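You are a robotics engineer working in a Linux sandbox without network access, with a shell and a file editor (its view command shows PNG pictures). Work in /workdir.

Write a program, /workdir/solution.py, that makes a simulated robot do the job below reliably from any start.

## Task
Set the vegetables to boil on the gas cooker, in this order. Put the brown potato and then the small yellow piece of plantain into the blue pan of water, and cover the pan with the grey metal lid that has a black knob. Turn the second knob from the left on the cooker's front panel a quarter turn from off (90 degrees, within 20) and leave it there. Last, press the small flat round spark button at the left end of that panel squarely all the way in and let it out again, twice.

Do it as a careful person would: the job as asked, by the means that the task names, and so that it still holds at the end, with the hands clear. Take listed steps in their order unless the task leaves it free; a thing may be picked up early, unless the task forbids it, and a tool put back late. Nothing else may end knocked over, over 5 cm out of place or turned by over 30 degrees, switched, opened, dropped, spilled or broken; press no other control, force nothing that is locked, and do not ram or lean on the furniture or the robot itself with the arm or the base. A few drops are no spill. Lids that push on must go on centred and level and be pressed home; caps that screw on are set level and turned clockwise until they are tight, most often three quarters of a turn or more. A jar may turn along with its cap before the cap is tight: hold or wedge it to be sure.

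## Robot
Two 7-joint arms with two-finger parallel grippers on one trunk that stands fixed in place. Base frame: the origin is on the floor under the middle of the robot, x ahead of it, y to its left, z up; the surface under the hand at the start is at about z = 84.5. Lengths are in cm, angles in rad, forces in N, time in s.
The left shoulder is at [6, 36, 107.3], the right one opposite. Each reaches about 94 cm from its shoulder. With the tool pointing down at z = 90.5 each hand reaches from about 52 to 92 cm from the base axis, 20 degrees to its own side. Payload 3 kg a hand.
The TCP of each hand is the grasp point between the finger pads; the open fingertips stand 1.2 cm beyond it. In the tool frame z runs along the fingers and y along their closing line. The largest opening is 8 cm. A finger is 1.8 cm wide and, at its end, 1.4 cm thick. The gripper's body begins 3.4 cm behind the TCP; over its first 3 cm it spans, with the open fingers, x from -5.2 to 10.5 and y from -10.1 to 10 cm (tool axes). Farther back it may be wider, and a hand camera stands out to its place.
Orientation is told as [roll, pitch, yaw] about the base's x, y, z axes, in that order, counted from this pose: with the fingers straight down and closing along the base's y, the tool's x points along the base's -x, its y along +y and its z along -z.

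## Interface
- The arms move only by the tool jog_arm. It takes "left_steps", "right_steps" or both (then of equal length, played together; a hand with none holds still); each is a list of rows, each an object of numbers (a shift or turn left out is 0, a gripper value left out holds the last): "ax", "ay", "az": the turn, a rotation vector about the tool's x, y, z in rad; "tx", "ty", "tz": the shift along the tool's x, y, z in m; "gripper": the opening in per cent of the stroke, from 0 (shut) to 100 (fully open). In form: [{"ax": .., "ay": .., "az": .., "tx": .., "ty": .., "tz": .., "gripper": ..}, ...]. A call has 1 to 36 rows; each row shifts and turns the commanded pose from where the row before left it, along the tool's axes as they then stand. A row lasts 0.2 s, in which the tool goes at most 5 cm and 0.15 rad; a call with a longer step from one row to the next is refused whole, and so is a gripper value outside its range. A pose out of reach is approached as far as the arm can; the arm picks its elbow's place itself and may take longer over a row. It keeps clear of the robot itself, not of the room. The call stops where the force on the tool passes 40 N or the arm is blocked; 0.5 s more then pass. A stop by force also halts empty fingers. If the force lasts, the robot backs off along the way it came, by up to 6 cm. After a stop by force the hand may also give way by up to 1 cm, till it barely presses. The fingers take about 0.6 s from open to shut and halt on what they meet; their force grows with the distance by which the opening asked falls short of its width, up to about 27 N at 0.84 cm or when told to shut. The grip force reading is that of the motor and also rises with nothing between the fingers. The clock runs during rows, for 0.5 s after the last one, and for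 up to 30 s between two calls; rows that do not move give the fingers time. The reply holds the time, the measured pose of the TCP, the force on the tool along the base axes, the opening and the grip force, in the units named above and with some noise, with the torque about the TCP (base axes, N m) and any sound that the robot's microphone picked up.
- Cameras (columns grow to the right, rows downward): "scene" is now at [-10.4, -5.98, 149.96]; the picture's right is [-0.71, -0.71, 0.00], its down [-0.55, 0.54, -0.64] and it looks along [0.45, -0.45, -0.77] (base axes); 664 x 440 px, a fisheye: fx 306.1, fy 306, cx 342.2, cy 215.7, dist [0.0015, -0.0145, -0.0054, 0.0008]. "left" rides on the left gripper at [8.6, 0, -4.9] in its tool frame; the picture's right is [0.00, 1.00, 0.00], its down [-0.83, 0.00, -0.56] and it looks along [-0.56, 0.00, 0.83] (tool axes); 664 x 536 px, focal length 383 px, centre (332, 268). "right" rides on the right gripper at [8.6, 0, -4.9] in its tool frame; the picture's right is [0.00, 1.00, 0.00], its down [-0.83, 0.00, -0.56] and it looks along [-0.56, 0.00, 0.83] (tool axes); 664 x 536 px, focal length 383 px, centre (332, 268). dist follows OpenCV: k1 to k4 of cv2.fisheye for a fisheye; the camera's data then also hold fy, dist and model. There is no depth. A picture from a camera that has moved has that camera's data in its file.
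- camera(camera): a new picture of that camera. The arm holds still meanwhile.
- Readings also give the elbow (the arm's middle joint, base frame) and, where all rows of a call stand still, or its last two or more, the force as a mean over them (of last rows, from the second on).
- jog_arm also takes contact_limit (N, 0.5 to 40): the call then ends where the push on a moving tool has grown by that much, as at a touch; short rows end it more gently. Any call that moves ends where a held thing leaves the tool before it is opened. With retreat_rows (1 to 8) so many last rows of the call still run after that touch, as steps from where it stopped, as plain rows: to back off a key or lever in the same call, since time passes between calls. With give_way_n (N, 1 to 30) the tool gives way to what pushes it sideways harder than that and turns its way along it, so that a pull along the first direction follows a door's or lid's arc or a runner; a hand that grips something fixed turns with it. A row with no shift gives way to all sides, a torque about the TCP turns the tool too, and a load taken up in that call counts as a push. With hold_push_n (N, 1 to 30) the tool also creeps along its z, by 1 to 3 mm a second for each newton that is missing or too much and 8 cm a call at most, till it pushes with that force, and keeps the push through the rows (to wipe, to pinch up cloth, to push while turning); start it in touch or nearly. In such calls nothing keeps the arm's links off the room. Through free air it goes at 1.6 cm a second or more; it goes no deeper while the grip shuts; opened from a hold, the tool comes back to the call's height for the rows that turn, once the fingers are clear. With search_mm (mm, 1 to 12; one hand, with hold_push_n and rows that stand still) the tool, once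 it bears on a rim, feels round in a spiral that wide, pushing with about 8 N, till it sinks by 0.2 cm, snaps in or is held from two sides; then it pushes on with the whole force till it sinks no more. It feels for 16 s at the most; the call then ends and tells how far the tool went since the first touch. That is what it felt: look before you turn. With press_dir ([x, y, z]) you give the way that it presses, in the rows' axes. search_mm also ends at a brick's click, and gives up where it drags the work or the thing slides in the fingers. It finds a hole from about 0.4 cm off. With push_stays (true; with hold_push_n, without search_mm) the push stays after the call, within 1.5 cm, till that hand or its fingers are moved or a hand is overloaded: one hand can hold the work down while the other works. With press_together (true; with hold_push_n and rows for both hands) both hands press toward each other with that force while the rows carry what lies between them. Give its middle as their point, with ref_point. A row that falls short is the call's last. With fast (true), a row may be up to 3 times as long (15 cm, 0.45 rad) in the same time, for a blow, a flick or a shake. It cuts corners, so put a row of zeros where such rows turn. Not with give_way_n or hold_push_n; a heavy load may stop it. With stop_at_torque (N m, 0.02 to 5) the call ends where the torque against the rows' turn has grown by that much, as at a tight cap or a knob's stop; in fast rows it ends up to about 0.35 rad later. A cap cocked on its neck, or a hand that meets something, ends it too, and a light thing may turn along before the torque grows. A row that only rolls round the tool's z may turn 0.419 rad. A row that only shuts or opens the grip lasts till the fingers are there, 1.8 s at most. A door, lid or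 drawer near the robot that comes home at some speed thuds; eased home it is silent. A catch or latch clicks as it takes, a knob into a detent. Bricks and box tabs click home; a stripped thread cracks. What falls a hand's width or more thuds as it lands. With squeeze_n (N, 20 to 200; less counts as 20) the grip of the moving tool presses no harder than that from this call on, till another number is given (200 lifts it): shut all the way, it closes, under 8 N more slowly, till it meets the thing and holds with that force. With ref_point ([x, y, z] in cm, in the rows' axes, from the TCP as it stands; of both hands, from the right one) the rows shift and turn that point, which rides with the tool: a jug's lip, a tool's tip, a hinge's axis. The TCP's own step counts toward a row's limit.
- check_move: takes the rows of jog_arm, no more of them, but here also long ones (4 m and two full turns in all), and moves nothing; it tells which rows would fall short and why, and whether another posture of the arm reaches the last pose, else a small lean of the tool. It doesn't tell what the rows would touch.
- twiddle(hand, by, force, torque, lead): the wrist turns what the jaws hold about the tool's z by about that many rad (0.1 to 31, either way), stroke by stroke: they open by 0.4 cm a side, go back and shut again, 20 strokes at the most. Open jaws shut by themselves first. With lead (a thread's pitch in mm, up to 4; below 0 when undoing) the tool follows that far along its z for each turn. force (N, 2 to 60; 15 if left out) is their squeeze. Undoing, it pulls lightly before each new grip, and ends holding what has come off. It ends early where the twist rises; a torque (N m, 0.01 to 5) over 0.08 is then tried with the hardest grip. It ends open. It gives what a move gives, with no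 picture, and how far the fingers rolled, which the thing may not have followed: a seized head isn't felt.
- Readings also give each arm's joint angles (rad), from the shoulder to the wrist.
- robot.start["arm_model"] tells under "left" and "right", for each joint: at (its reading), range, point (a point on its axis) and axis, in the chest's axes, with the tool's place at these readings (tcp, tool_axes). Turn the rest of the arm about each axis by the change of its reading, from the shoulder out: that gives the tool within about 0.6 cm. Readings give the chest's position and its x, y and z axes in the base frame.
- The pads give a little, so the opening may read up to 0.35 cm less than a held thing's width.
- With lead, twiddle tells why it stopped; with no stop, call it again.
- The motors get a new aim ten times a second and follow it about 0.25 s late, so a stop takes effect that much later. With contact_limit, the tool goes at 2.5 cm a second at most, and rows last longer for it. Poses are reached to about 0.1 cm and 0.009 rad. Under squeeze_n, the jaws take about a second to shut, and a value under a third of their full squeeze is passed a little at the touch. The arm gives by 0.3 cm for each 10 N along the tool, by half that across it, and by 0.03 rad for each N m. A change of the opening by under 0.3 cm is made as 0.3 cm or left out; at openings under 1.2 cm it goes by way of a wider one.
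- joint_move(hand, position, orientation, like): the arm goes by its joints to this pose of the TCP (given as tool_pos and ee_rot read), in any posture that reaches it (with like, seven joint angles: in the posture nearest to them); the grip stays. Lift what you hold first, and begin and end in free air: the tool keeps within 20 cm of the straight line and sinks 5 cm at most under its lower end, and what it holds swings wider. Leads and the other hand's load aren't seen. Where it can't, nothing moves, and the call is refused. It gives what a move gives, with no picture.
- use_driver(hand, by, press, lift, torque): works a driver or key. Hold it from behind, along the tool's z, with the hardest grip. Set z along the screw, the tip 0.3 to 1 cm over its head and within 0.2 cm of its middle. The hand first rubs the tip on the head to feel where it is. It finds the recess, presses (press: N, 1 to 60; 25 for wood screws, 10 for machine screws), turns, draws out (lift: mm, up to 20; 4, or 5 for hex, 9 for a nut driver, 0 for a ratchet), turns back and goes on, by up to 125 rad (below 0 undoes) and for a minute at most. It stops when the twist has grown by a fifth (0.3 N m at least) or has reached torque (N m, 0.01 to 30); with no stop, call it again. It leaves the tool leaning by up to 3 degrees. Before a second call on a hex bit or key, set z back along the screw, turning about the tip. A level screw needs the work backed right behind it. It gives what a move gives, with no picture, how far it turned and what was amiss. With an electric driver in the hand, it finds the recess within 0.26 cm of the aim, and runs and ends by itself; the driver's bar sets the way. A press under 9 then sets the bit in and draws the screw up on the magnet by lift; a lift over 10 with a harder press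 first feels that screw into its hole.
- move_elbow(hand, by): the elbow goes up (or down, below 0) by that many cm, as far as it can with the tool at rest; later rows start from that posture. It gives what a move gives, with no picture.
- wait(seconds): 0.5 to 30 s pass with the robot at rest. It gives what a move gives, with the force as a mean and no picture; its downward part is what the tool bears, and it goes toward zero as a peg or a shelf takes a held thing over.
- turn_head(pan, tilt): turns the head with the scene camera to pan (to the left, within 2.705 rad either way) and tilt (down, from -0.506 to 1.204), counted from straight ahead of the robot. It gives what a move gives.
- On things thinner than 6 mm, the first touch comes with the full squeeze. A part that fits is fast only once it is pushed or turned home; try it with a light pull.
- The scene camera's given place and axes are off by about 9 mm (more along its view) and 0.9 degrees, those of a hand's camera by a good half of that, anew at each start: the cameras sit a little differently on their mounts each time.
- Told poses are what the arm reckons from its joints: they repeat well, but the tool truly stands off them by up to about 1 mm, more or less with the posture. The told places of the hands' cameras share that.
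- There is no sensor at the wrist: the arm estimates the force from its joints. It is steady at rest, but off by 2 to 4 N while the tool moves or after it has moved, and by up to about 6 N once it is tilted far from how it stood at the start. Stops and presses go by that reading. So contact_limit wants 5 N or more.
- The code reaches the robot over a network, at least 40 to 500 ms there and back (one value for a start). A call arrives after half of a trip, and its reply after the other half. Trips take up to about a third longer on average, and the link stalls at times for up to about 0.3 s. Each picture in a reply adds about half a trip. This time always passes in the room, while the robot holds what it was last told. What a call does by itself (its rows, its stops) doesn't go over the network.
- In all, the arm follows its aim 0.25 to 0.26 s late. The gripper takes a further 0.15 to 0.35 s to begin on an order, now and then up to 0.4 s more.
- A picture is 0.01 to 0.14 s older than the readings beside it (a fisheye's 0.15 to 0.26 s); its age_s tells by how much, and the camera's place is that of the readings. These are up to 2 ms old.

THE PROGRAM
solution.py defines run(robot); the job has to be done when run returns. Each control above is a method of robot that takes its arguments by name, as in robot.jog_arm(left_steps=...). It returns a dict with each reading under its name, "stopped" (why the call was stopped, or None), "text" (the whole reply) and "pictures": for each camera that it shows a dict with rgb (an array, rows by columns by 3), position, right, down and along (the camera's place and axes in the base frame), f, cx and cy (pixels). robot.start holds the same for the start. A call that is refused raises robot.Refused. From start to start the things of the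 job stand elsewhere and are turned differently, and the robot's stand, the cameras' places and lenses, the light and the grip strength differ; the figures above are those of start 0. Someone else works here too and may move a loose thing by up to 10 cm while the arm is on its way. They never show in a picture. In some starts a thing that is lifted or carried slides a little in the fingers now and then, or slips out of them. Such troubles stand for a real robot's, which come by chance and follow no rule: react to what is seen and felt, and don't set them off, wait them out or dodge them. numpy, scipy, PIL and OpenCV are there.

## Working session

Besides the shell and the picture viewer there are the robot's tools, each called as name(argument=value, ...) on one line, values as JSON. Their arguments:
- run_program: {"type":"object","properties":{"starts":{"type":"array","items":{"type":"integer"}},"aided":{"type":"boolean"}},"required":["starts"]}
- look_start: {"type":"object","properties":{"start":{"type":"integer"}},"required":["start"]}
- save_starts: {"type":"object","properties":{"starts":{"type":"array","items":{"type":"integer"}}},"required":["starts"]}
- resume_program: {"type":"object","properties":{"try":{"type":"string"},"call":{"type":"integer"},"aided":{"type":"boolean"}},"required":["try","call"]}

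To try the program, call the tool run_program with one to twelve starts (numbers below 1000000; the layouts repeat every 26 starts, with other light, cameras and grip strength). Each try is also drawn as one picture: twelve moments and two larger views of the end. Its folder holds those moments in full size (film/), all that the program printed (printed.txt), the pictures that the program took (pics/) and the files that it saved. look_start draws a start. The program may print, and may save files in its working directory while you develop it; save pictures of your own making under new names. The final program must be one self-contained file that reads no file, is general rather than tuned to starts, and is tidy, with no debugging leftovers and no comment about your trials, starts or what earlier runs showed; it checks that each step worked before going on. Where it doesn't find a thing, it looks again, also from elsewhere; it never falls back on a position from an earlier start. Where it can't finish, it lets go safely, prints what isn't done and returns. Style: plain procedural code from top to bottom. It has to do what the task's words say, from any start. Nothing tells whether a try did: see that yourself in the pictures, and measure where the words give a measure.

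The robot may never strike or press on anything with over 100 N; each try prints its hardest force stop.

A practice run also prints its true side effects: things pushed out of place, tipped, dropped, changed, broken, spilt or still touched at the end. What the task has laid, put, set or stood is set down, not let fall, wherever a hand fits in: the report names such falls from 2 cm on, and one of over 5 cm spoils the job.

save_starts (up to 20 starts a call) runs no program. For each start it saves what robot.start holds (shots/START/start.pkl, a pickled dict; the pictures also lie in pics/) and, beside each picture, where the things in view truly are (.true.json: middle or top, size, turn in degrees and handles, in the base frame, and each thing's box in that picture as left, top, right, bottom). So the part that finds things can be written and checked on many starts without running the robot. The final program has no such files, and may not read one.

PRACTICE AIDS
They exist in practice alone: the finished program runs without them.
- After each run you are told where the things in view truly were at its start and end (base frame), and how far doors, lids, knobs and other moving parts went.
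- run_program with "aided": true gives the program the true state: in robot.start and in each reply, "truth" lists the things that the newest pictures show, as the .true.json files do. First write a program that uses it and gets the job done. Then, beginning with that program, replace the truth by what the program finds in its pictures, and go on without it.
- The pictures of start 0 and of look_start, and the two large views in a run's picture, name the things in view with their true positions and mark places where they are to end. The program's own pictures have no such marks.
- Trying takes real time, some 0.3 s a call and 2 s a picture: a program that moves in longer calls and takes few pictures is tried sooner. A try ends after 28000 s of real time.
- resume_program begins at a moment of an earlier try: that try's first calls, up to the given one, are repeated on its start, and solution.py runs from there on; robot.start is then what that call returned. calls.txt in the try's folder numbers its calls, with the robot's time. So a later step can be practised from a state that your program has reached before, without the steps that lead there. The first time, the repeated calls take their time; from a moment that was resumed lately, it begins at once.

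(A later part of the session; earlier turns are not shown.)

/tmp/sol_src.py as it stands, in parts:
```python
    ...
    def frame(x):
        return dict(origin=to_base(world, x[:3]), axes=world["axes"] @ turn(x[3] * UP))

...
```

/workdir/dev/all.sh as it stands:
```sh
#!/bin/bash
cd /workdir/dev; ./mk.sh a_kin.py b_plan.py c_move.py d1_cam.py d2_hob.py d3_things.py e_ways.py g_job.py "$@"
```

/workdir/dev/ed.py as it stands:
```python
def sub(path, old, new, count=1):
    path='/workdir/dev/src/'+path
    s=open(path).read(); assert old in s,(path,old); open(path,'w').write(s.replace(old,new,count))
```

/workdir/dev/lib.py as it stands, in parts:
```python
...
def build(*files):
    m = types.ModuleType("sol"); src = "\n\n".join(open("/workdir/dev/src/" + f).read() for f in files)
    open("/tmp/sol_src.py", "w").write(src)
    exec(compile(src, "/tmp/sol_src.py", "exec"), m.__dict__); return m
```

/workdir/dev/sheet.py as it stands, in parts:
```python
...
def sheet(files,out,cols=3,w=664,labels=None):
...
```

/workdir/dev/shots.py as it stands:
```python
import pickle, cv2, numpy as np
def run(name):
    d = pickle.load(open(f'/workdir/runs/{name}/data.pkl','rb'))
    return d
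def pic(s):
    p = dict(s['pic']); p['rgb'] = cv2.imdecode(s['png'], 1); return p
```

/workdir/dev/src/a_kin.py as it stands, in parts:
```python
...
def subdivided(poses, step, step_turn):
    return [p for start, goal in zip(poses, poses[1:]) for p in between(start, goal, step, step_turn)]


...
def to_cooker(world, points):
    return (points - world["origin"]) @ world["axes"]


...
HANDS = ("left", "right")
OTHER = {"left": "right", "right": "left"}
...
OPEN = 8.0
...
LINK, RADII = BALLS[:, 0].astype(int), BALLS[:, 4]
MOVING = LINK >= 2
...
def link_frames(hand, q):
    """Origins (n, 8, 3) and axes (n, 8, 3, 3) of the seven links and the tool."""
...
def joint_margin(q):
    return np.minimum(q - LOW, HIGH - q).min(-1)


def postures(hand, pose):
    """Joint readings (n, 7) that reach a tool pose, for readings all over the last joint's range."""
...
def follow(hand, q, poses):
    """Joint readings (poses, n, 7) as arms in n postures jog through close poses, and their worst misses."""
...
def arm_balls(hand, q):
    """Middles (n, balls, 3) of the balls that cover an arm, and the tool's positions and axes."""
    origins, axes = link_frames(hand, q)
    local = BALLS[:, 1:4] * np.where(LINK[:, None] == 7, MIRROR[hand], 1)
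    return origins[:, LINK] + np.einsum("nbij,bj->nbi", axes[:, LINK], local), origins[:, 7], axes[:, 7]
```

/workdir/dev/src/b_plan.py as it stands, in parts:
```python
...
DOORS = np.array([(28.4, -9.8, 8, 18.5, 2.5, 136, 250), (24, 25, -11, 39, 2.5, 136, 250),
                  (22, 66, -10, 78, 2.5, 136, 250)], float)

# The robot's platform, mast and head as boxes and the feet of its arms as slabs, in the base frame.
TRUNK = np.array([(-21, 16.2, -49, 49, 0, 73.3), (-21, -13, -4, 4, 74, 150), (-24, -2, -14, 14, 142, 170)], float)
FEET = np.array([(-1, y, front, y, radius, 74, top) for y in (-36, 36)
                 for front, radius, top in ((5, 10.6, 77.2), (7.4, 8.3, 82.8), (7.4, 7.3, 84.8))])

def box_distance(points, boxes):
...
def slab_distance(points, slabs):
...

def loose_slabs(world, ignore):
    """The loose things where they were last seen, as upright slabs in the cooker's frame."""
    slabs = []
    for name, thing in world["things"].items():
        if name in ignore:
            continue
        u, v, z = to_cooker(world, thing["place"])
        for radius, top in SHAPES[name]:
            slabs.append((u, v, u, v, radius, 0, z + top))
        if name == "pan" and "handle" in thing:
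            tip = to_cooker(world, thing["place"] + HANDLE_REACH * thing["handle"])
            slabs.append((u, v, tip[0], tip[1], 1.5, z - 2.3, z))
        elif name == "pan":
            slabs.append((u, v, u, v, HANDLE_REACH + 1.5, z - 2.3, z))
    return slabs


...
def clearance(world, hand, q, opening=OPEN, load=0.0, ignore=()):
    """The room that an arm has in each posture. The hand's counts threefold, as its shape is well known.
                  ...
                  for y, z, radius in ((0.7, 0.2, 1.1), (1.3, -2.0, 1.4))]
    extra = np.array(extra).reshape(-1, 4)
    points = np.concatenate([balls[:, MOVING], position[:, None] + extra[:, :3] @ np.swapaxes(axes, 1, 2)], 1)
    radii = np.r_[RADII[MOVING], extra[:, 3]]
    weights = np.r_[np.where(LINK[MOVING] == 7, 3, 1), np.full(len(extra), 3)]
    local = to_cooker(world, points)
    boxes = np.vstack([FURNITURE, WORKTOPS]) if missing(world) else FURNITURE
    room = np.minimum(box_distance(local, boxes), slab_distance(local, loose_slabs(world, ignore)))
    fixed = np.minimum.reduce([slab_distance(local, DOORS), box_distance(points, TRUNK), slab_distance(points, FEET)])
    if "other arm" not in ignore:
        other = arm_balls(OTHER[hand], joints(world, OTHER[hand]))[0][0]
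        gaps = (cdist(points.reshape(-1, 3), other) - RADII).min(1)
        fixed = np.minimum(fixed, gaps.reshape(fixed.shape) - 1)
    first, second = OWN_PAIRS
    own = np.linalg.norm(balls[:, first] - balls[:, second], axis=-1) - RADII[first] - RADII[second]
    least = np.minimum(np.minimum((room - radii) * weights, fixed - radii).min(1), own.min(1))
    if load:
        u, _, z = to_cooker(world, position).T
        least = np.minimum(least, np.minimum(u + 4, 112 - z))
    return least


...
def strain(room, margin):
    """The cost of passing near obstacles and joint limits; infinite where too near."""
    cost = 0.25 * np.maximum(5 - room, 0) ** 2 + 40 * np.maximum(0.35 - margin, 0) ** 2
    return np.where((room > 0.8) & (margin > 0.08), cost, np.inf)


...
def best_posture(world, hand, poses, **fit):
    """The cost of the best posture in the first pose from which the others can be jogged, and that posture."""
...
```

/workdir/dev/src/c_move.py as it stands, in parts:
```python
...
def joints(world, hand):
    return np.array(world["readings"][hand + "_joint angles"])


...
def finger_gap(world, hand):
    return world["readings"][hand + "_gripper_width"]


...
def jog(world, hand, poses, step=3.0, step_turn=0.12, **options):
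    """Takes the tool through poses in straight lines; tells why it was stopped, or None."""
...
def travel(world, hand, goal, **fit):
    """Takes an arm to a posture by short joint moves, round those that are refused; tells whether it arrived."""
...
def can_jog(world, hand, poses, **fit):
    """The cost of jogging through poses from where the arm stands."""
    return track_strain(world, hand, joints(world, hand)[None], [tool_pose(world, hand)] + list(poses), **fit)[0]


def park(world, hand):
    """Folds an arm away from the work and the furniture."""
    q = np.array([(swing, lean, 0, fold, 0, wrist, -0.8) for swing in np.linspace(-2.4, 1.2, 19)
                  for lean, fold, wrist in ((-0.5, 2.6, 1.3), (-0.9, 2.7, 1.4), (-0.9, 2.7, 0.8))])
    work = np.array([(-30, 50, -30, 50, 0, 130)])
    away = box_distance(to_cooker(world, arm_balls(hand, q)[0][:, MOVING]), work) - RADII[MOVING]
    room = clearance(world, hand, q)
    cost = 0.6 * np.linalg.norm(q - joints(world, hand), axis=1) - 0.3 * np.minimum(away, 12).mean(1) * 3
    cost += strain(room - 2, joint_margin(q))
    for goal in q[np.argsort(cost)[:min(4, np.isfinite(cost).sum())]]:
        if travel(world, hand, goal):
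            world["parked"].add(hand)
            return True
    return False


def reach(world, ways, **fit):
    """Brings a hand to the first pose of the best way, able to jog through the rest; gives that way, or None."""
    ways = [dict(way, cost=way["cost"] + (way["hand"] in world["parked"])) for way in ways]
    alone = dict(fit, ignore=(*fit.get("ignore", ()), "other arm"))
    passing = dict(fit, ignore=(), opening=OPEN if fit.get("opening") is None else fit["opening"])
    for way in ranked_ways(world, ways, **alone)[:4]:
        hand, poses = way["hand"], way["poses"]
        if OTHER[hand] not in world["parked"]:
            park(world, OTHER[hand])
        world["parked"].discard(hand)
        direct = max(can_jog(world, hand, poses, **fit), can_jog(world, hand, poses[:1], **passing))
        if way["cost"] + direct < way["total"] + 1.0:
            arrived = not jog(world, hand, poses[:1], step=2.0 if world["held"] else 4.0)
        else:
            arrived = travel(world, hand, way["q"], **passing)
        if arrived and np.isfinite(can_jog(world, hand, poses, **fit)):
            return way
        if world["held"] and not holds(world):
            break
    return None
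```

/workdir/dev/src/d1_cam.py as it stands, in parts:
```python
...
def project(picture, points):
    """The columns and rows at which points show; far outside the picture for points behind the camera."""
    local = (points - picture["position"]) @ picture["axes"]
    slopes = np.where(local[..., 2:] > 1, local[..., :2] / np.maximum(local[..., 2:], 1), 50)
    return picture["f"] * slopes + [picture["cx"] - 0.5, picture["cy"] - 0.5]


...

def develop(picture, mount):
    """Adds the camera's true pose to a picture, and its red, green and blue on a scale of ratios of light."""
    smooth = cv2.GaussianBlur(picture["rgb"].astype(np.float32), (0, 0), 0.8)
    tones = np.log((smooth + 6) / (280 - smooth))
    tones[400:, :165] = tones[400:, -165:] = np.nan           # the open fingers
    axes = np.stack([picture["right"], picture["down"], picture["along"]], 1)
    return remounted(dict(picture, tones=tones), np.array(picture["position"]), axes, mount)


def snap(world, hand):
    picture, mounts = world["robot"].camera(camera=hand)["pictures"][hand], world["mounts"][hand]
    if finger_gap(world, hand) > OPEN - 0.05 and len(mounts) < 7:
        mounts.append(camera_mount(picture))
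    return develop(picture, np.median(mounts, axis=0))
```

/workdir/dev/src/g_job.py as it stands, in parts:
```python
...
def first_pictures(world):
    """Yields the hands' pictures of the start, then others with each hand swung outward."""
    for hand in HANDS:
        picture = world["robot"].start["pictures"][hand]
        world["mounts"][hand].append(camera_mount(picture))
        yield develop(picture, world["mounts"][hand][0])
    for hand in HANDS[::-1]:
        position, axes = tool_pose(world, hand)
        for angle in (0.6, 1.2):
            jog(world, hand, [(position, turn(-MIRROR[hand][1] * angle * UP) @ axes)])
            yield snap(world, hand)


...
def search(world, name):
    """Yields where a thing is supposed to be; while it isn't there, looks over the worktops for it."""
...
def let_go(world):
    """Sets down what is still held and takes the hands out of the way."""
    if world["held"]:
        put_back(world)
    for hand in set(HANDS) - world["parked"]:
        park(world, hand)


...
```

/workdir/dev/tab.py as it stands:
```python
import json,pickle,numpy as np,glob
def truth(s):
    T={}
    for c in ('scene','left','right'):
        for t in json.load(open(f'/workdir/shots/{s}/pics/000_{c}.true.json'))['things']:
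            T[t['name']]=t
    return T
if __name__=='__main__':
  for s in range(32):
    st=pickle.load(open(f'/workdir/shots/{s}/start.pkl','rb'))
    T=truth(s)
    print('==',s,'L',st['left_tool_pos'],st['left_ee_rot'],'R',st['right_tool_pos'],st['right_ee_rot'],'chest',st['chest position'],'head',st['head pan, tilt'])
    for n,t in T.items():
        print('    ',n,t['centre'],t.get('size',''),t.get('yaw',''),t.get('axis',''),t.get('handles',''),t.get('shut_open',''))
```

```bash
cd /workdir; grep -n "turn_knob\|view_panel\|reach ->\|read_panel\| reach>" runs/027_start0/log.txt | tail -n +8 | cut -c1-290 | head -70; grep -l REFUSED runs/*/log.txt
```

```text
139:   = reach -> {'hand': 'right', 'cost': 2.48, 'total': 3.15} cpu 0.1
150:   = reach -> {'hand': 'right', 'cost': 0.0, 'total': 1.87} cpu 0.2
168:   = reach -> {'hand': 'right', 'cost': 0.0, 'total': 0.75} cpu 0.1
188:   = reach -> {'hand': 'right', 'cost': 0.0, 'total': 1.79} cpu 2.2
214:   = reach -> {'hand': 'right', 'cost': 0.0, 'total': 4.03} cpu 0.6
231:115 t168 joint r view_panel>reach_view>reach>park>travel [12.0, -13.5, 109.3] w 8.01 0.1 F [-0.7, -0.7, -1.5] 
232:116 t169 joint r view_panel>reach_view>reach>park>travel [7.9, -26.4, 108.1] w 8.01 0.0 F [0.4, 0.1, -1.2] 
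233:117 t171 joint r view_panel>reach_view>reach>park>travel [0.8, -35.1, 105.9] w 8.01 0.2 F [-0.7, -2.3, 0.4] 
234:118 t172 joint r view_panel>reach_view>reach>park>travel [-5.9, -40.0, 105.5] w 8.01 0.1 F [1.1, -1.0, 0.9] 
235:119 t174 joint r view_panel>reach_view>reach>park>travel [-12.3, -43.1, 104.5] w 8.01 0.2 F [0.2, -2.0, 1.4] 
237:120 t178 jog_a l view_panel>reach_view>reach>jog [-7.4, 6.0, 90.3] w 8.01 0.0 F [1.0, 1.0, -0.1] 
238:   = reach -> {'hand': 'left', 'cost': 2.83, 'total': 3.87} cpu 0.1
239:121 pic 32 left turn_knob>view_panel>snap
240:   = read_panel -> -0.01 cpu 0.0
241:122 t182 joint l reach>travel [1.7, 21.5, 124.1] w 8.01 0.1 F [2.8, 0.4, -0.5] 
242:123 t185 joint l reach>travel [6.0, 29.3, 103.2] w 8.01 0.1 F [3.1, -0.6, -0.8] 
243:124 t186 joint l reach>travel [6.2, 36.8, 96.2] w 8.01 0.1 F [2.1, -0.7, -1.6] 
244:125 t188 joint l reach>travel [6.1, 34.8, 105.8] w 8.01 0.0 F [3.9, 0.1, -1.4] 
245:126 t189 joint l reach>travel [-2.6, -0.1, 83.9] w 8.01 0.1 F [2.7, -0.7, -1.4] 
246:127 t191 joint l reach>travel [6.1, 13.3, 98.1] w 8.01 0.0 F [2.3, -0.6, -1.1] 
247:128 t192 joint l reach>travel [-1.8, -0.1, 84.8] w 8.01 0.1 F [2.0, -0.9, -1.1] 
248:129 t196 joint l reach>travel [5.7, 11.4, 102.6] w 8.01 0.1 F [3.0, 1.4, -1.2] 
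249:130 t198 joint l reach>travel [-0.6, 0.1, 85.8] w 8.01 0.1 F [2.9, -0.9, 0.1] 
250:   = reach -> None cpu 3.4
251:131 t200 joint l view_panel>reach_view>reach>travel [1.8, 16.9, 93.6] w 8.01 0.0 F [2.8, -0.6, -0.4] 
252:132 t202 joint l view_panel>reach_view>reach>travel [-3.9, 28.8, 99.4] w 8.01 0.0 F [2.5, -0.9, 0.2] 
253:133 t204 joint l view_panel>reach_view>reach>travel [-7.5, 6.0, 90.3] w 8.01 0.0 F [2.9, 1.0, -1.5] 
254:   = reach -> {'hand': 'left', 'cost': 1.83, 'total': 2.37} cpu 0.1
255:134 pic 33 left turn_knob>view_panel>snap
256:   = read_panel -> -0.02 cpu 0.0
257:135 t207 joint l reach>travel [2.8, 12.1, 98.2] w 8.01 0.0 F [3.2, -0.2, -1.2] 
258:136 t208 joint l reach>travel [7.5, 13.0, 112.6] w 8.01 0.1 F [2.1, 1.1, -2.6] 
259:137 t210 joint l reach>travel [-2.6, 0.0, 83.9] w 8.01 0.0 F [2.8, 0.2, -1.1] 
260:138 t211 joint l reach>travel [6.0, 19.3, 99.3] w 8.01 0.1 F [2.3, -1.8, -0.8] 
261:139 t212 joint l reach>travel [-1.8, 0.1, 84.8] w 8.01 0.1 F [3.3, 0.3, -0.8] 
262:   = reach -> None cpu 8.5
263:140 t222 joint l view_panel>reach_view>reach>travel [-2.4, 11.5, 93.4] w 8.01 0.0 F [2.5, -0.4, -1.2] 
264:141 t224 joint l view_panel>reach_view>reach>travel [-7.4, 6.0, 90.3] w 8.01 0.0 F [2.7, -1.5, 0.7] 
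265:   = reach -> {'hand': 'left', 'cost': 1.83, 'total': 2.4} cpu 0.1
266:142 pic 34 left turn_knob>view_panel>snap
267:   = read_panel -> -0.01 cpu 0.0
268:143 t227 joint l reach>travel [1.3, 20.0, 90.1] w 8.01 0.1 F [2.3, -1.9, 0.0] 
269:144 t228 joint l reach>travel [5.2, 24.6, 98.3] w 8.01 0.0 F [1.8, -0.5, -1.9] 
270:145 t229 joint l reach>travel [-2.6, -0.1, 83.9] w 8.01 0.0 F [3.2, 0.3, -0.4] 
271:146 t232 joint l reach>travel [8.0, 9.1, 100.9] w 8.01 0.1 F [3.6, 0.0, -1.3] 
272:147 t233 joint l reach>travel [-1.9, -0.2, 84.8] w 8.01 0.0 F [2.3, -1.1, -1.6] 
273:148 t235 joint l reach>travel [-5.6, 14.2, 89.4] w 8.01 0.1 F [1.9, -1.4, -1.3] 
274:149 t236 joint l reach>travel [-2.0, 1.5, 85.1] w 8.01 0.0 F [2.4, -0.1, -1.2] STOP stopped (left hand): the arm was blocked (arm near the robot's body); the commanded pose is now the measured o
275:   = reach -> None cpu 1.0
276:150 t238 joint l view_panel>reach_view>reach>travel [2.3, 16.9, 102.8] w 8.01 0.0 F [2.8, -1.3, -0.7] 
277:151 t240 joint l view_panel>reach_view>reach>travel [-0.6, 11.4, 95.7] w 8.01 0.1 F [2.6, 0.2, -0.5] 
278:152 t241 joint l view_panel>reach_view>reach>travel [-7.4, 6.0, 90.3] w 8.01 0.0 F [2.0, -0.6, -0.5] 
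279:   = reach -> None cpu 0.1
280:153 t242 joint l view_panel>reach_view>reach>travel [-7.4, 6.0, 90.3] w 8.01 0.1 F [2.1, -0.8, -0.5] 
281:   = reach -> None cpu 0.0
282:  REFUSED joint_move turn_knob>view_panel>reach_view>reach>travel it found no way there; nothing moved left [1.71, 0.78, -0.5, 1.57, 0.27, 0.56, 0.4] [[1.65, 0.73, -0.46, 1.65, 0.22, 0.52, 0.38], [-1.93, -0.5, -0.07, 2.6, -0.03, 1.3, -0.77]]
283:  REFUSED joint_move turn_knob>view_panel>reach_view>reach>travel it found no way there; nothing moved left [1.71, 0.78, -0.5, 1.57, 0.27, 0.56, 0.4] [[1.65, 0.73, -0.46, 1.65, 0.22, 0.52, 0.38], [-1.93, -0.5, -0.07, 2.6, -0.03, 1.3, -0.77]]
284:   = reach -> None cpu 1.8
285:  REFUSED joint_move turn_knob>view_panel>reach_view>reach>travel it found no way there; nothing moved left [1.71, 0.78, -0.5, 1.57, 0.27, 0.56, 0.4] [[1.65, 0.73, -0.46, 1.65, 0.22, 0.52, 0.38], [-1.93, -0.5, -0.07, 2.6, -0.03, 1.3, -0.77]]
286:  REFUSED joint_move turn_knob>view_panel>reach_view>reach>travel it found no way there; nothing moved left [1.71, 0.78, -0.5, 1.57, 0.27, 0.56, 0.4] [[1.65, 0.73, -0.46, 1.65, 0.22, 0.52, 0.38], [-1.93, -0.5, -0.07, 2.6, -0.03, 1.3, -0.77]]
287:   = reach -> None cpu 1.8
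288:154 t247 joint l view_panel>reach_view>reach>travel [-7.5, 9.0, 90.3] w 8.01 0.1 F [1.7, -1.4, -1.2] 
289:   = reach -> {'hand': 'left', 'cost': 1.83, 'total': 1.89} cpu 0.0
290:155 pic 35 left turn_knob>view_panel>snap
291:   = read_panel -> None cpu 0.0
292:  REFUSED joint_move turn_knob>view_panel>reach_view>reach>travel it found no way there; nothing moved left [1.77, 0.85, -0.57, 1.48, 0.35, 0.62, 0.4] [[1.64, 0.7, -0.48, 1.71, 0.26, 0.48, 0.31], [-1.93, -0.5, -0.07, 2.6, -0.03, 1.3, -0.77]]
293:  REFUSED joint_move turn_knob>view_panel>reach_view>reach>travel it found no way there; nothing moved left [1.77, 0.85, -0.57, 1.48, 0.35, 0.62, 0.4] [[1.64, 0.7, -0.48, 1.71, 0.26, 0.48, 0.31], [-1.93, -0.5, -0.07, 2.6, -0.03, 1.3, -0.77]]
294:   = reach -> None cpu 1.8
295:  REFUSED joint_move turn_knob>view_panel>reach_view>reach>travel it found no way there; nothing moved left [1.77, 0.85, -0.57, 1.48, 0.35, 0.62, 0.4] [[1.64, 0.7, -0.48, 1.71, 0.26, 0.48, 0.31], [-1.93, -0.5, -0.07, 2.6, -0.03, 1.3, -0.77]]
296:  REFUSED joint_move turn_knob>view_panel>reach_view>reach>travel it found no way there; nothing moved left [1.77, 0.85, -0.57, 1.48, 0.35, 0.62, 0.4] [[1.64, 0.7, -0.48, 1.71, 0.26, 0.48, 0.31], [-1.93, -0.5, -0.07, 2.6, -0.03, 1.3, -0.77]]
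runs/012_start0/log.txt
runs/012_start19/log.txt
runs/022_start19/log.txt
runs/027_start0/log.txt
runs/027_start2/log.txt
```

```bash
cd /workdir/dev; grep -h REFUSED ../runs/012_start0/log.txt ../runs/012_start19/log.txt ../runs/022_start19/log.txt | cut -c1-250 | head; cat > r1.py <<'E'
import lib, numpy as np, re, glob, ast
m=lib.build('a_kin.py','b_plan.py','c_move.py','d1_cam.py','d2_hob.py','d3_things.py','e_ways.py')
from scipy.spatial.distance import cdist
def parts(hand,q,other):
    b=m.arm_balls(hand,np.array([q]))[0][0]; o=m.arm_balls(m.OTHER[hand],np.array([other]))[0][0]
    g=cdist(b,o)-m.RADII[:,None]-m.RADII; g[~m.MOVING]=99
    i,j=np.unravel_index(g.argmin(),g.shape)
    t=m.box_distance(b,m.TRUNK)-m.RADII; t[~m.MOVING]=99
    f=m.slab_distance(b,m.FEET)-m.RADII; f[~m.MOVING]=99
    a,c=m.OWN_PAIRS; own=np.linalg.norm(b[a]-b[c],axis=-1)-m.RADII[a]-m.RADII[c]
    pos=m.link_frames(hand,np.array(q))[0][0]
    return f"other {g.min():.1f} (L{m.LINK[i]}-L{m.LINK[j]}) trunk {t.min():.1f} (L{m.LINK[t.argmin()]}) feet {f.min():.1f} own {own.min():.1f} tcp {pos[7].round(1)} wrist {pos[5].round(1)} elbow {pos[3].round(1)}"
if __name__=='__main__':
  seen=set()
  for f in sorted(glob.glob('/workdir/runs/027*/log.txt')):
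    for l in open(f):
        if 'REFUSED' in l:
            x=re.search(r'(left|right) (\[.*?\]) (\[\[.*\]\])',l)
            if x.group(0) in seen: continue
            seen.add(x.group(0))
            h=x.group(1); q=ast.literal_eval(x.group(2)); js=dict(zip(m.HANDS,ast.literal_eval(x.group(3))))
            print(f[14:25],'goal',parts(h,q,js[m.OTHER[h]])); print('            from',parts(h,js[h],js[m.OTHER[h]]))
E
python r1.py
```

```text
  REFUSED joint_move turn_knob>reach>travel it found no way there; nothing moved
  REFUSED joint_move turn_knob>reach>travel it found no way there; nothing moved
  REFUSED joint_move turn_knob>reach>travel it found no way there; nothing moved
  REFUSED joint_move turn_knob>reach>travel it found no way there; nothing moved
  REFUSED joint_move turn_knob>reach>travel it found no way there; nothing moved
  REFUSED joint_move turn_knob>reach>travel it found no way there; nothing moved
  REFUSED joint_move turn_knob>reach>travel it found no way there; nothing moved
  REFUSED joint_move turn_knob>reach>travel it found no way there; nothing moved
  REFUSED joint_move turn_knob>reach>travel it found no way there; nothing moved
  REFUSED joint_move turn_knob>reach>travel it found no way there; nothing moved
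027_start0/ goal other -1.2 (L4-L1) trunk 7.2 (L2) feet 8.9 own 29.1 tcp [ 28.3 -36.7  90.4] wrist [ 20.2 -23.7 106.9] elbow [  6.1   8.3 124.7]
            from other 1.3 (L4-L1) trunk 8.7 (L2) feet 11.2 own 29.0 tcp [ 30.7 -34.2  89.9] wrist [ 22.4 -21.5 106.5] elbow [  7.5   9.2 125.9]
027_start0/ goal other -3.0 (L4-L1) trunk 5.9 (L2) feet 7.6 own 29.3 tcp [ 27.  -38.6  90.5] wrist [ 18.7 -25.7 106.9] elbow [  4.8   7.4 122.9]
            from other 2.9 (L4-L1) trunk 9.3 (L2) feet 12.8 own 28.9 tcp [ 33.  -32.4  90.2] wrist [ 24.1 -19.7 106.5] elbow [  8.    9.8 126.8]
027_start2/ goal other -1.6 (L3-L7) trunk 13.8 (L5) feet 22.3 own 29.6 tcp [54.2 -9.  80.3] wrist [36.  -6.3 93.2] elbow [ 16.9   9.8 123.5]
            from other 4.4 (L4-L7) trunk 14.3 (L2) feet 30.3 own 29.5 tcp [58.3 -2.5 88.3] wrist [ 41.4  -1.9 103.2] elbow [ 17.5  14.9 129.4]
027_start2/ goal other -1.6 (L3-L7) trunk 13.8 (L5) feet 22.3 own 29.6 tcp [54.2 -9.  80.3] wrist [36.  -6.3 93.2] elbow [ 16.9   9.8 123.5]
            from other 0.9 (L4-L7) trunk 15.5 (L2) feet 25.6 own 29.6 tcp [56.8 -5.7 84.8] wrist [39.1 -4.5 98.6] elbow [ 17.2  12.2 126.6]
027_start2/ goal other -1.5 (L3-L7) trunk 14.2 (L5) feet 22.7 own 29.6 tcp [54.7 -8.6 80.5] wrist [36.4 -6.  93.3] elbow [ 16.9   9.8 123.5]
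            from other 2.1 (L4-L7) trunk 14.8 (L2) feet 25.6 own 29.5 tcp [52.7 -3.5 82. ] wrist [38.1 -3.1 99.1] elbow [ 17.4  13.5 128.1]
027_start2/ goal other -1.5 (L3-L7) trunk 14.2 (L5) feet 22.7 own 29.6 tcp [54.7 -8.6 80.5] wrist [36.4 -6.  93.3] elbow [ 16.9   9.8 123.5]
            from other -0.1 (L4-L7) trunk 15.9 (L2) feet 23.3 own 29.6 tcp [54.  -5.3 81.3] wrist [37.2 -4.7 96.3] elbow [ 16.9  11.4 125.8]
027_start2/ goal other -2.9 (L3-L7) trunk 13.5 (L2) feet 22.4 own 29.5 tcp [54.6 -9.  80.8] wrist [36.2 -6.8 93.5] elbow [ 11.7   6.9 121. ]
            from other 3.9 (L3-L7) trunk 15.4 (L2) feet 25.4 own 29.2 tcp [50.6  5.8 76.6] wrist [38.7  3.8 95.6] elbow [ 17.4  12.9 127.3]
027_start2/ goal other -2.9 (L3-L7) trunk 13.5 (L2) feet 22.4 own 29.5 tcp [54.6 -9.  80.8] wrist [36.2 -6.8 93.5] elbow [ 11.7   6.9 121. ]
            from other -0.5 (L3-L7) trunk 15.8 (L2) feet 25.8 own 29.4 tcp [53.8 -0.6 78.4] wrist [38.2 -1.5 94.7] elbow [ 15.5  10.  124.6]
027_start2/ goal other -2.9 (L3-L7) trunk 13.6 (L2) feet 22.9 own 29.5 tcp [55.  -8.8 81. ] wrist [36.6 -6.6 93.8] elbow [ 11.8   6.9 121. ]
            from other 5.1 (L3-L7) trunk 14.5 (L2) feet 25.3 own 28.8 tcp [50.   4.9 77.6] wrist [39.1  5.2 97.3] elbow [ 16.8  13.6 128.5]
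027_start2/ goal other -2.9 (L3-L7) trunk 13.6 (L2) feet 22.9 own 29.5 tcp [55.  -8.8 81. ] wrist [36.6 -6.6 93.8] elbow [ 11.8   6.9 121. ]
            from other -0.1 (L3-L7) trunk 15.4 (L2) feet 26.7 own 29.2 tcp [53.2 -0.  78.3] wrist [38.6 -0.4 95.4] elbow [ 15.   10.1 125. ]
027_start2/ goal other -1.3 (L3-L7) trunk 14.5 (L5) feet 22.7 own 29.6 tcp [54.9 -8.7 81. ] wrist [36.4 -6.1 93.7] elbow [ 17.1  10.1 123.8]
            from other 2.2 (L4-L7) trunk 14.9 (L2) feet 25.6 own 29.5 tcp [52.8 -3.3 81.9] wrist [38.2 -3.1 99. ] elbow [ 17.6  13.6 128. ]
027_start2/ goal other -1.3 (L3-L7) trunk 14.5 (L5) feet 22.7 own 29.6 tcp [54.9 -8.7 81. ] wrist [36.4 -6.1 93.7] elbow [ 17.1  10.1 123.8]
            from other -0.2 (L4-L7) trunk 15.8 (L2) feet 23.3 own 29.6 tcp [54.  -5.5 81.4] wrist [37.2 -4.8 96.4] elbow [ 16.7  11.3 125.8]
```

```bash
cd /workdir/dev; cat > r2.py <<'E'
import shots, sheet, sys, cv2
name=sys.argv[1]; d=shots.run(name); idx=list(map(int,sys.argv[2].split(',')))
sheet.sheet([shots.pic(d['shots'][i])['rgb'][...,::-1].copy() for i in idx],'/workdir/view/a.png',int(sys.argv[3]) if len(sys.argv)>3 else 3,int(sys.argv[4]) if len(sys.argv)>4 else 480,[f"{i} {d['shots'][i]['tag'][-30:]}" for i in idx])
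E
python r2.py 027_start2 6,7,15,16,27,28
```

```text
(no output)
```

View /workdir/view/a.png

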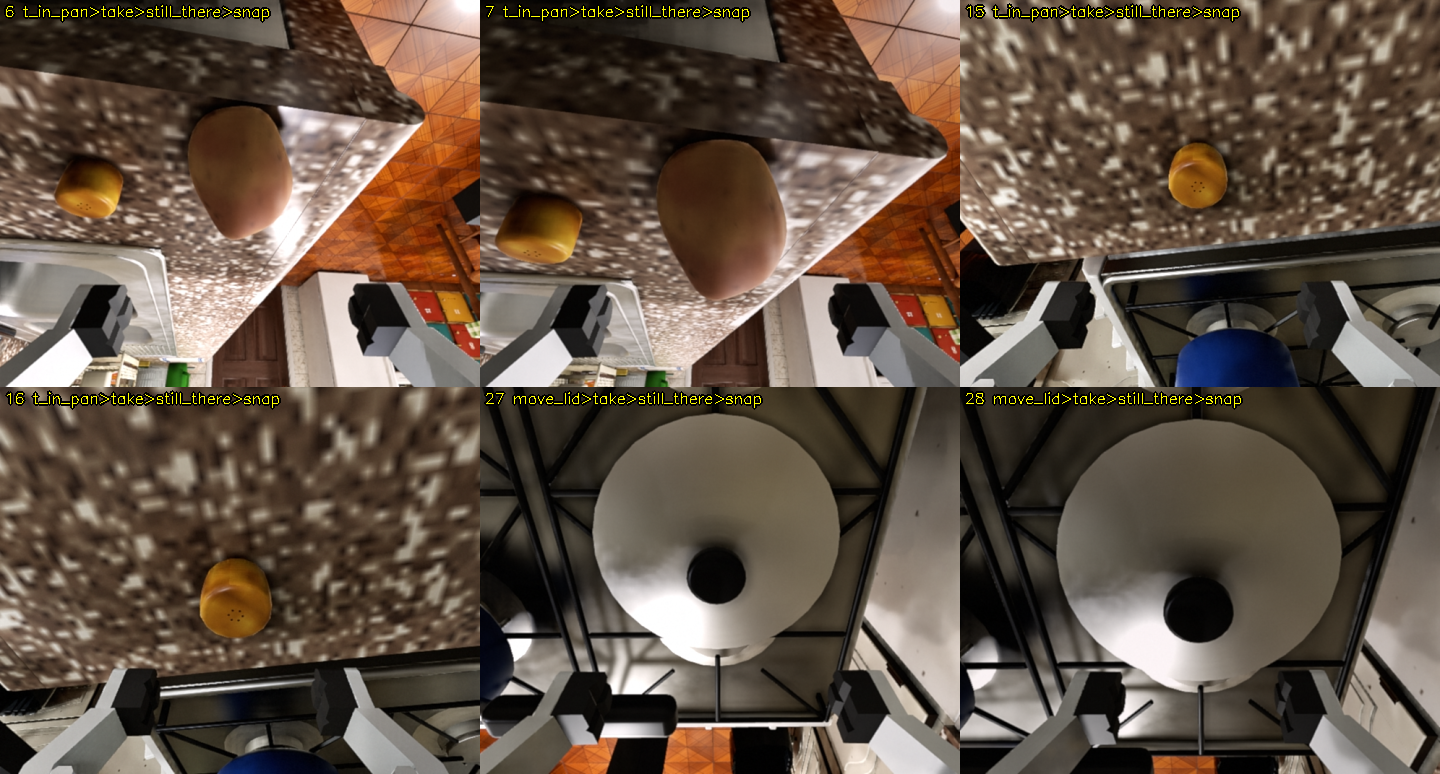

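```bash
cd /workdir/dev; wc -l t1[5-9].py t2[0-4].py; grep -l "class " t*.py v*.py; cat geo.py; cat t24.py | head -70
```

```text
   16 t15.py
   18 t16.py
   18 t17.py
    6 t18.py
   12 t19.py
   15 t20.py
   16 t21.py
   16 t22.py
   24 t23.py
   15 t24.py
  156 total
import json,pickle,numpy as np,cv2,sys
sys.path.insert(0,'/workdir/dev')
from tab import truth
def Rz(a):
    c,s=np.cos(a),np.sin(a); return np.array([[c,-s,0],[s,c,0],[0,0,1.]])
def frame(T):
    k=T['front left ring knob']; a=k['axis']
    yaw=np.round(np.arctan2(a[1],a[0])/np.radians(5))*np.radians(5)
    return np.array([k['centre'][0],k['centre'][1],0.]),Rz(yaw)
def load(s):
    st=pickle.load(open(f'/workdir/shots/{s}/start.pkl','rb')); T=truth(s)
    return st,T,frame(T)
def project(p,P):
    d=np.asarray(P,float)-p['position']
    x,y,z=d@p['right'],d@p['down'],d@p['along']
    if p.get('model')=='fisheye':
        r=np.hypot(x,y)+1e-9; t=np.arctan2(r,z); k=p['dist']
        td=t*(1+k[0]*t**2+k[1]*t**4+k[2]*t**6+k[3]*t**8)
        td=np.where(t>1.3,1e3,td)
        return np.stack([p['cx']+p['f']*td*x/r,p['cy']+p['fy']*td*y/r],-1)
    z=np.where(z<1e-3,1e-3,z)
    return np.stack([p['cx']+p['f']*x/z,p['cy']+p['f']*y/z],-1)
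def ray(p,uv):
    uv=np.asarray(uv,float)
    x=(uv[...,0]-p['cx'])/p['f'];y=(uv[...,1]-p['cy'])/p.get('fy',p['f'])
    if p.get('model')=='fisheye':
        td=np.hypot(x,y)+1e-9;t=td.copy();k=p['dist']
        for _ in range(20): t=td/(1+k[0]*t**2+k[1]*t**4+k[2]*t**6+k[3]*t**8)
        x,y,z=np.sin(t)*x/td,np.sin(t)*y/td,np.cos(t)
    else: z=np.ones_like(x)
    d=x[...,None]*p['right']+y[...,None]*p['down']+z[...,None]*p['along']
    return d/np.linalg.norm(d,axis=-1,keepdims=True)
def ortho(p,fr,z,ur,vr,res):
    o,R=fr
    U,V=np.meshgrid(np.arange(ur[1],ur[0],-res),np.arange(vr[1],vr[0],-res),indexing='ij')
    P=np.stack([U,V,np.full_like(U,z)],-1)@R.T+o
    uv=project(p,P).astype(np.float32)
    return cv2.remap(np.ascontiguousarray(p['rgb'][...,::-1]),uv[...,0],uv[...,1],cv2.INTER_LINEAR)
def grid(im,ur,vr,res,step=10):
    im=im.copy()
    for u in range(int(np.ceil(ur[0]/step))*step,int(ur[1]),step):
        r=int((ur[1]-u)/res); cv2.line(im,(0,r),(im.shape[1],r),(0,255,0),1); cv2.putText(im,str(u),(2,r-2),0,0.45,(0,255,255),1)
    for v in range(int(np.ceil(vr[0]/step))*step,int(vr[1]),step):
        c=int((vr[1]-v)/res); cv2.line(im,(c,0),(c,im.shape[0]),(0,255,0),1); cv2.putText(im,str(v),(c+2,12),0,0.45,(0,255,255),1)
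    return im
def pic(path):
    p=json.load(open(path[:-4]+'.json'))
    for k in ('position','right','down','along','dist'):
        if k in p: p[k]=np.array(p[k],float)
    p['rgb']=cv2.imread(path)[...,::-1].copy(); return p
exec(open('t23.py').read().split('for hand in S.HANDS')[0])
def parts(hand,q):
    balls=S.arm_balls(hand,q)[0][0]; loc=S.to_cooker(w,balls); r=S.RADII; m=S.MOVING
    d={'furn':((S.box_distance(loc,S.FURNITURE)-r)*np.where(S.LINK==7,3,1))[m],'trunk':(S.box_distance(balls,S.TRUNK)-r)[m],'feet':(S.slab_distance(balls,S.FEET)-r)[m]}
    k=min(d,key=lambda k:d[k].min()); return k[:2]+str(d[k].argmin()+9)
for hand,flip in (('left',0),('right',0),('right',np.pi)):
  for roll in (0,30,60,90):
    for lean in np.radians([8,14,20,28]):
      line=[]
      for side in np.radians([-120,-90,-60,-30,0,30]):
        L=S.turn(lean*S.turn(inward*side)@left); m=S.to_base(w,S.KNOB)-(1.5+lean)*inward
        q=S.postures(hand,(m,L@S.panel_axes(w,flip+np.radians(roll))))
        if not len(q): line.append('    --    '); continue
        c=S.clearance(w,hand,q,opening=None,ignore=("other arm",) if hand=='right' else ()); line.append("%5.1f %4s"%(c.max(),parts(hand,q[c.argmax()])))
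      print(hand,round(flip),roll,'%2d'%round(np.degrees(lean)),*line,sep='  ')
```

```bash
cd /workdir/dev; cat > e1.py <<'E'
from ed import sub
sub('b_plan.py','''# The robot's platform, mast and head as boxes and the feet of its arms as slabs, in the base frame.''','''# The robot's platform, mast and head as boxes and the columns under its arms as slabs, in the base frame.''')
sub('b_plan.py','''FEET = np.array([(-1, y, front, y, radius, 74, top) for y in (-36, 36)
                 for front, radius, top in ((5, 10.6, 77.2), (7.4, 8.3, 82.8), (7.4, 7.3, 84.8))])''','''COLUMNS = np.array([(back, y, front, y, radius, 74, top) for y in (-36, 36) for back, front, radius, top
                    in ((-1, 5, 10.6, 77.2), (-1, 7.4, 8.3, 82.8), (-1, 7.4, 7.3, 84.8), (6, 6, 7.6, 113))])''')
sub('b_plan.py','''    fixed = np.minimum.reduce([slab_distance(local, DOORS), box_distance(points, TRUNK), slab_distance(points, FEET)])
    if "other arm" not in ignore:
        other = arm_balls(OTHER[hand], joints(world, OTHER[hand]))[0][0]
        gaps = (cdist(points.reshape(-1, 3), other) - RADII).min(1)
        fixed = np.minimum(fixed, gaps.reshape(fixed.shape) - 1)
''','''    fixed = np.minimum.reduce([slab_distance(local, DOORS), box_distance(points, TRUNK),
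                               slab_distance(points, COLUMNS)])
    if "other arm" not in ignore:
        fixed = np.minimum(fixed, arm_distance(points, OTHER[hand], joints(world, OTHER[hand])) - 1)
''')
sub('b_plan.py','''def loose_slabs(''','''def arm_distance(points, hand, q):
    """How far points are from an arm in any of some postures."""
    balls = arm_balls(hand, q)[0]
    gaps = cdist(points.reshape(-1, 3), balls.reshape(-1, 3)) - np.tile(RADII, len(balls))
    return gaps.min(1).reshape(points.shape[:-1])


def loose_slabs(''')
sub('c_move.py','''def park(world, hand):
    """Folds an arm away from the work and the furniture."""
    q = np.array([(swing, lean, 0, fold, 0, wrist, -0.8) for swing in np.linspace(-2.4, 1.2, 19)
                  for lean, fold, wrist in ((-0.5, 2.6, 1.3), (-0.9, 2.7, 1.4), (-0.9, 2.7, 0.8))])
    work = np.array([(-30, 50, -30, 50, 0, 130)])
    away = box_distance(to_cooker(world, arm_balls(hand, q)[0][:, MOVING]), work) - RADII[MOVING]
    room = clearance(world, hand, q)
    cost = 0.6 * np.linalg.norm(q - joints(world, hand), axis=1) - 0.3 * np.minimum(away, 12).mean(1) * 3
    cost += strain(room - 2, joint_margin(q))
    for goal in q[np.argsort(cost)[:min(4, np.isfinite(cost).sum())]]:
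        if travel(world, hand, goal):
            world["parked"].add(hand)
            return True
    return False
''','''def park(world, hand, coming):
    """Folds an arm away from the work, the furniture and the postures that the other arm is to come to."""
    q = np.array([(swing, lean, 0, fold, 0, wrist, -0.8) for swing in np.linspace(-2.4, 1.2, 19)
                  for lean, fold, wrist in ((-0.5, 2.6, 1.3), (-0.9, 2.7, 1.4), (-0.9, 2.7, 0.8))])
    q = np.vstack([joints(world, hand), q])
    balls = arm_balls(hand, q)[0]
    gap = (arm_distance(balls, OTHER[hand], coming) - RADII).min(1)
    if hand in world["parked"] and gap[0] > min(6, gap.max() - 0.5):
        return
    away = box_distance(to_cooker(world, balls[:, MOVING]), np.array([(-30, 50, -30, 50, 0, 130)])) - RADII[MOVING]
    cost = 0.6 * np.linalg.norm(q - q[0], axis=1) - 0.9 * np.minimum(away, 12).mean(1) + np.maximum(8 - gap, 0) ** 2
    cost += strain(clearance(world, hand, q) - 2, joint_margin(q))
    for best in np.argsort(cost)[:min(4, np.isfinite(cost).sum())]:
        if best == 0 or travel(world, hand, q[best]):
            world["parked"].add(hand)
            return
''')
sub('c_move.py','''        if OTHER[hand] not in world["parked"]:
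            park(world, OTHER[hand])
        world["parked"].discard(hand)
        direct = max(can_jog(world, hand, poses, **fit), can_jog(world, hand, poses[:1], **passing))
        if way["cost"] + direct < way["total"] + 1.0:
            arrived = not jog(world, hand, poses[:1], step=2.0 if world["held"] else 4.0)
        else:
            arrived = travel(world, hand, way["q"], **passing)
''','''        park(world, OTHER[hand], follow(hand, way["q"][None], poses[:1] + subdivided(poses, 4.0, 0.2))[0][:, 0])
        cost, q = best_posture(world, hand, poses, **fit)
        if np.isinf(cost):
            continue
        world["parked"].discard(hand)
        if max(can_jog(world, hand, poses, **fit), can_jog(world, hand, poses[:1], **passing)) < cost + 1.0:
            arrived = not jog(world, hand, poses[:1], step=2.0 if world["held"] else 4.0)
        else:
            arrived = travel(world, hand, q, **passing)
''')
sub('g_job.py','''    for hand in set(HANDS) - world["parked"]:
        park(world, hand)''','''    for hand in HANDS:
        park(world, hand, joints(world, OTHER[hand]))''')
sub('d1_cam.py','''def develop(picture, mount):''','''def develop(picture, mount, opening=OPEN):''')
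sub('d1_cam.py','''    tones[400:, :165] = tones[400:, -165:] = np.nan           # the open fingers
''','''    fingers = round(170 + 21 * (OPEN - opening))
    tones[385:, :fingers] = tones[385:, -fingers:] = np.nan
''')
sub('d1_cam.py','''    return develop(picture, np.median(mounts, axis=0))''','''    return develop(picture, np.median(mounts, axis=0), finger_gap(world, hand))''')
E
python e1.py; python - <<'E'
import sys; sys.path.insert(0,'/workdir/dev')
import lib, numpy as np
m=lib.build('a_kin.py','b_plan.py','c_move.py','d1_cam.py')
p=dict(position=m.CAMERA_PLACE,axes=m.CAMERA_AXES,f=383,cx=332,cy=268)
for gap in (8,6,5.5,3.4):
    print(gap,[m.project(p,np.array([x,-gap/2,z])).round().tolist() for x in (0.9,-0.9) for z in (1.2,-0.6)], round(170+21*(8-gap)))
E
cat tab.py | head -20; python -c "
import sys; sys.path.insert(0,'/workdir/dev')
import tab; T=tab.truth(0); print(T.keys()); print(T['potato'])"
```

```text
8 [[168.0, 388.0], [137.0, 459.0], [184.0, 431.0], [159.0, 502.0]] 170
6 [[209.0, 388.0], [186.0, 459.0], [221.0, 431.0], [202.0, 502.0]] 212
5.5 [[219.0, 388.0], [198.0, 459.0], [230.0, 431.0], [213.0, 502.0]] 222
3.4 [[262.0, 388.0], [249.0, 459.0], [269.0, 431.0], [258.0, 502.0]] 267
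import json,pickle,numpy as np,glob
def truth(s):
    T={}
    for c in ('scene','left','right'):
        for t in json.load(open(f'/workdir/shots/{s}/pics/000_{c}.true.json'))['things']:
            T[t['name']]=t
    return T
if __name__=='__main__':
  for s in range(32):
    st=pickle.load(open(f'/workdir/shots/{s}/start.pkl','rb'))
    T=truth(s)
    print('==',s,'L',st['left_tool_pos'],st['left_ee_rot'],'R',st['right_tool_pos'],st['right_ee_rot'],'chest',st['chest position'],'head',st['head pan, tilt'])
    for n,t in T.items():
        print('    ',n,t['centre'],t.get('size',''),t.get('yaw',''),t.get('axis',''),t.get('handles',''),t.get('shut_open',''))
dict_keys(['potato', 'milk pan', 'fried plantain piece', 'pot lid', 'front left ring knob', 'spark button'])
{'name': 'potato', 'centre': [84.1, -40.8, 91.2], 'size': [7.5, 6.0, 5.4], 'yaw': 142.0, 'tilt': 0, 'foot_top_z': [88.5, 93.9], 'box': [317, 394, 355, 439]}
```

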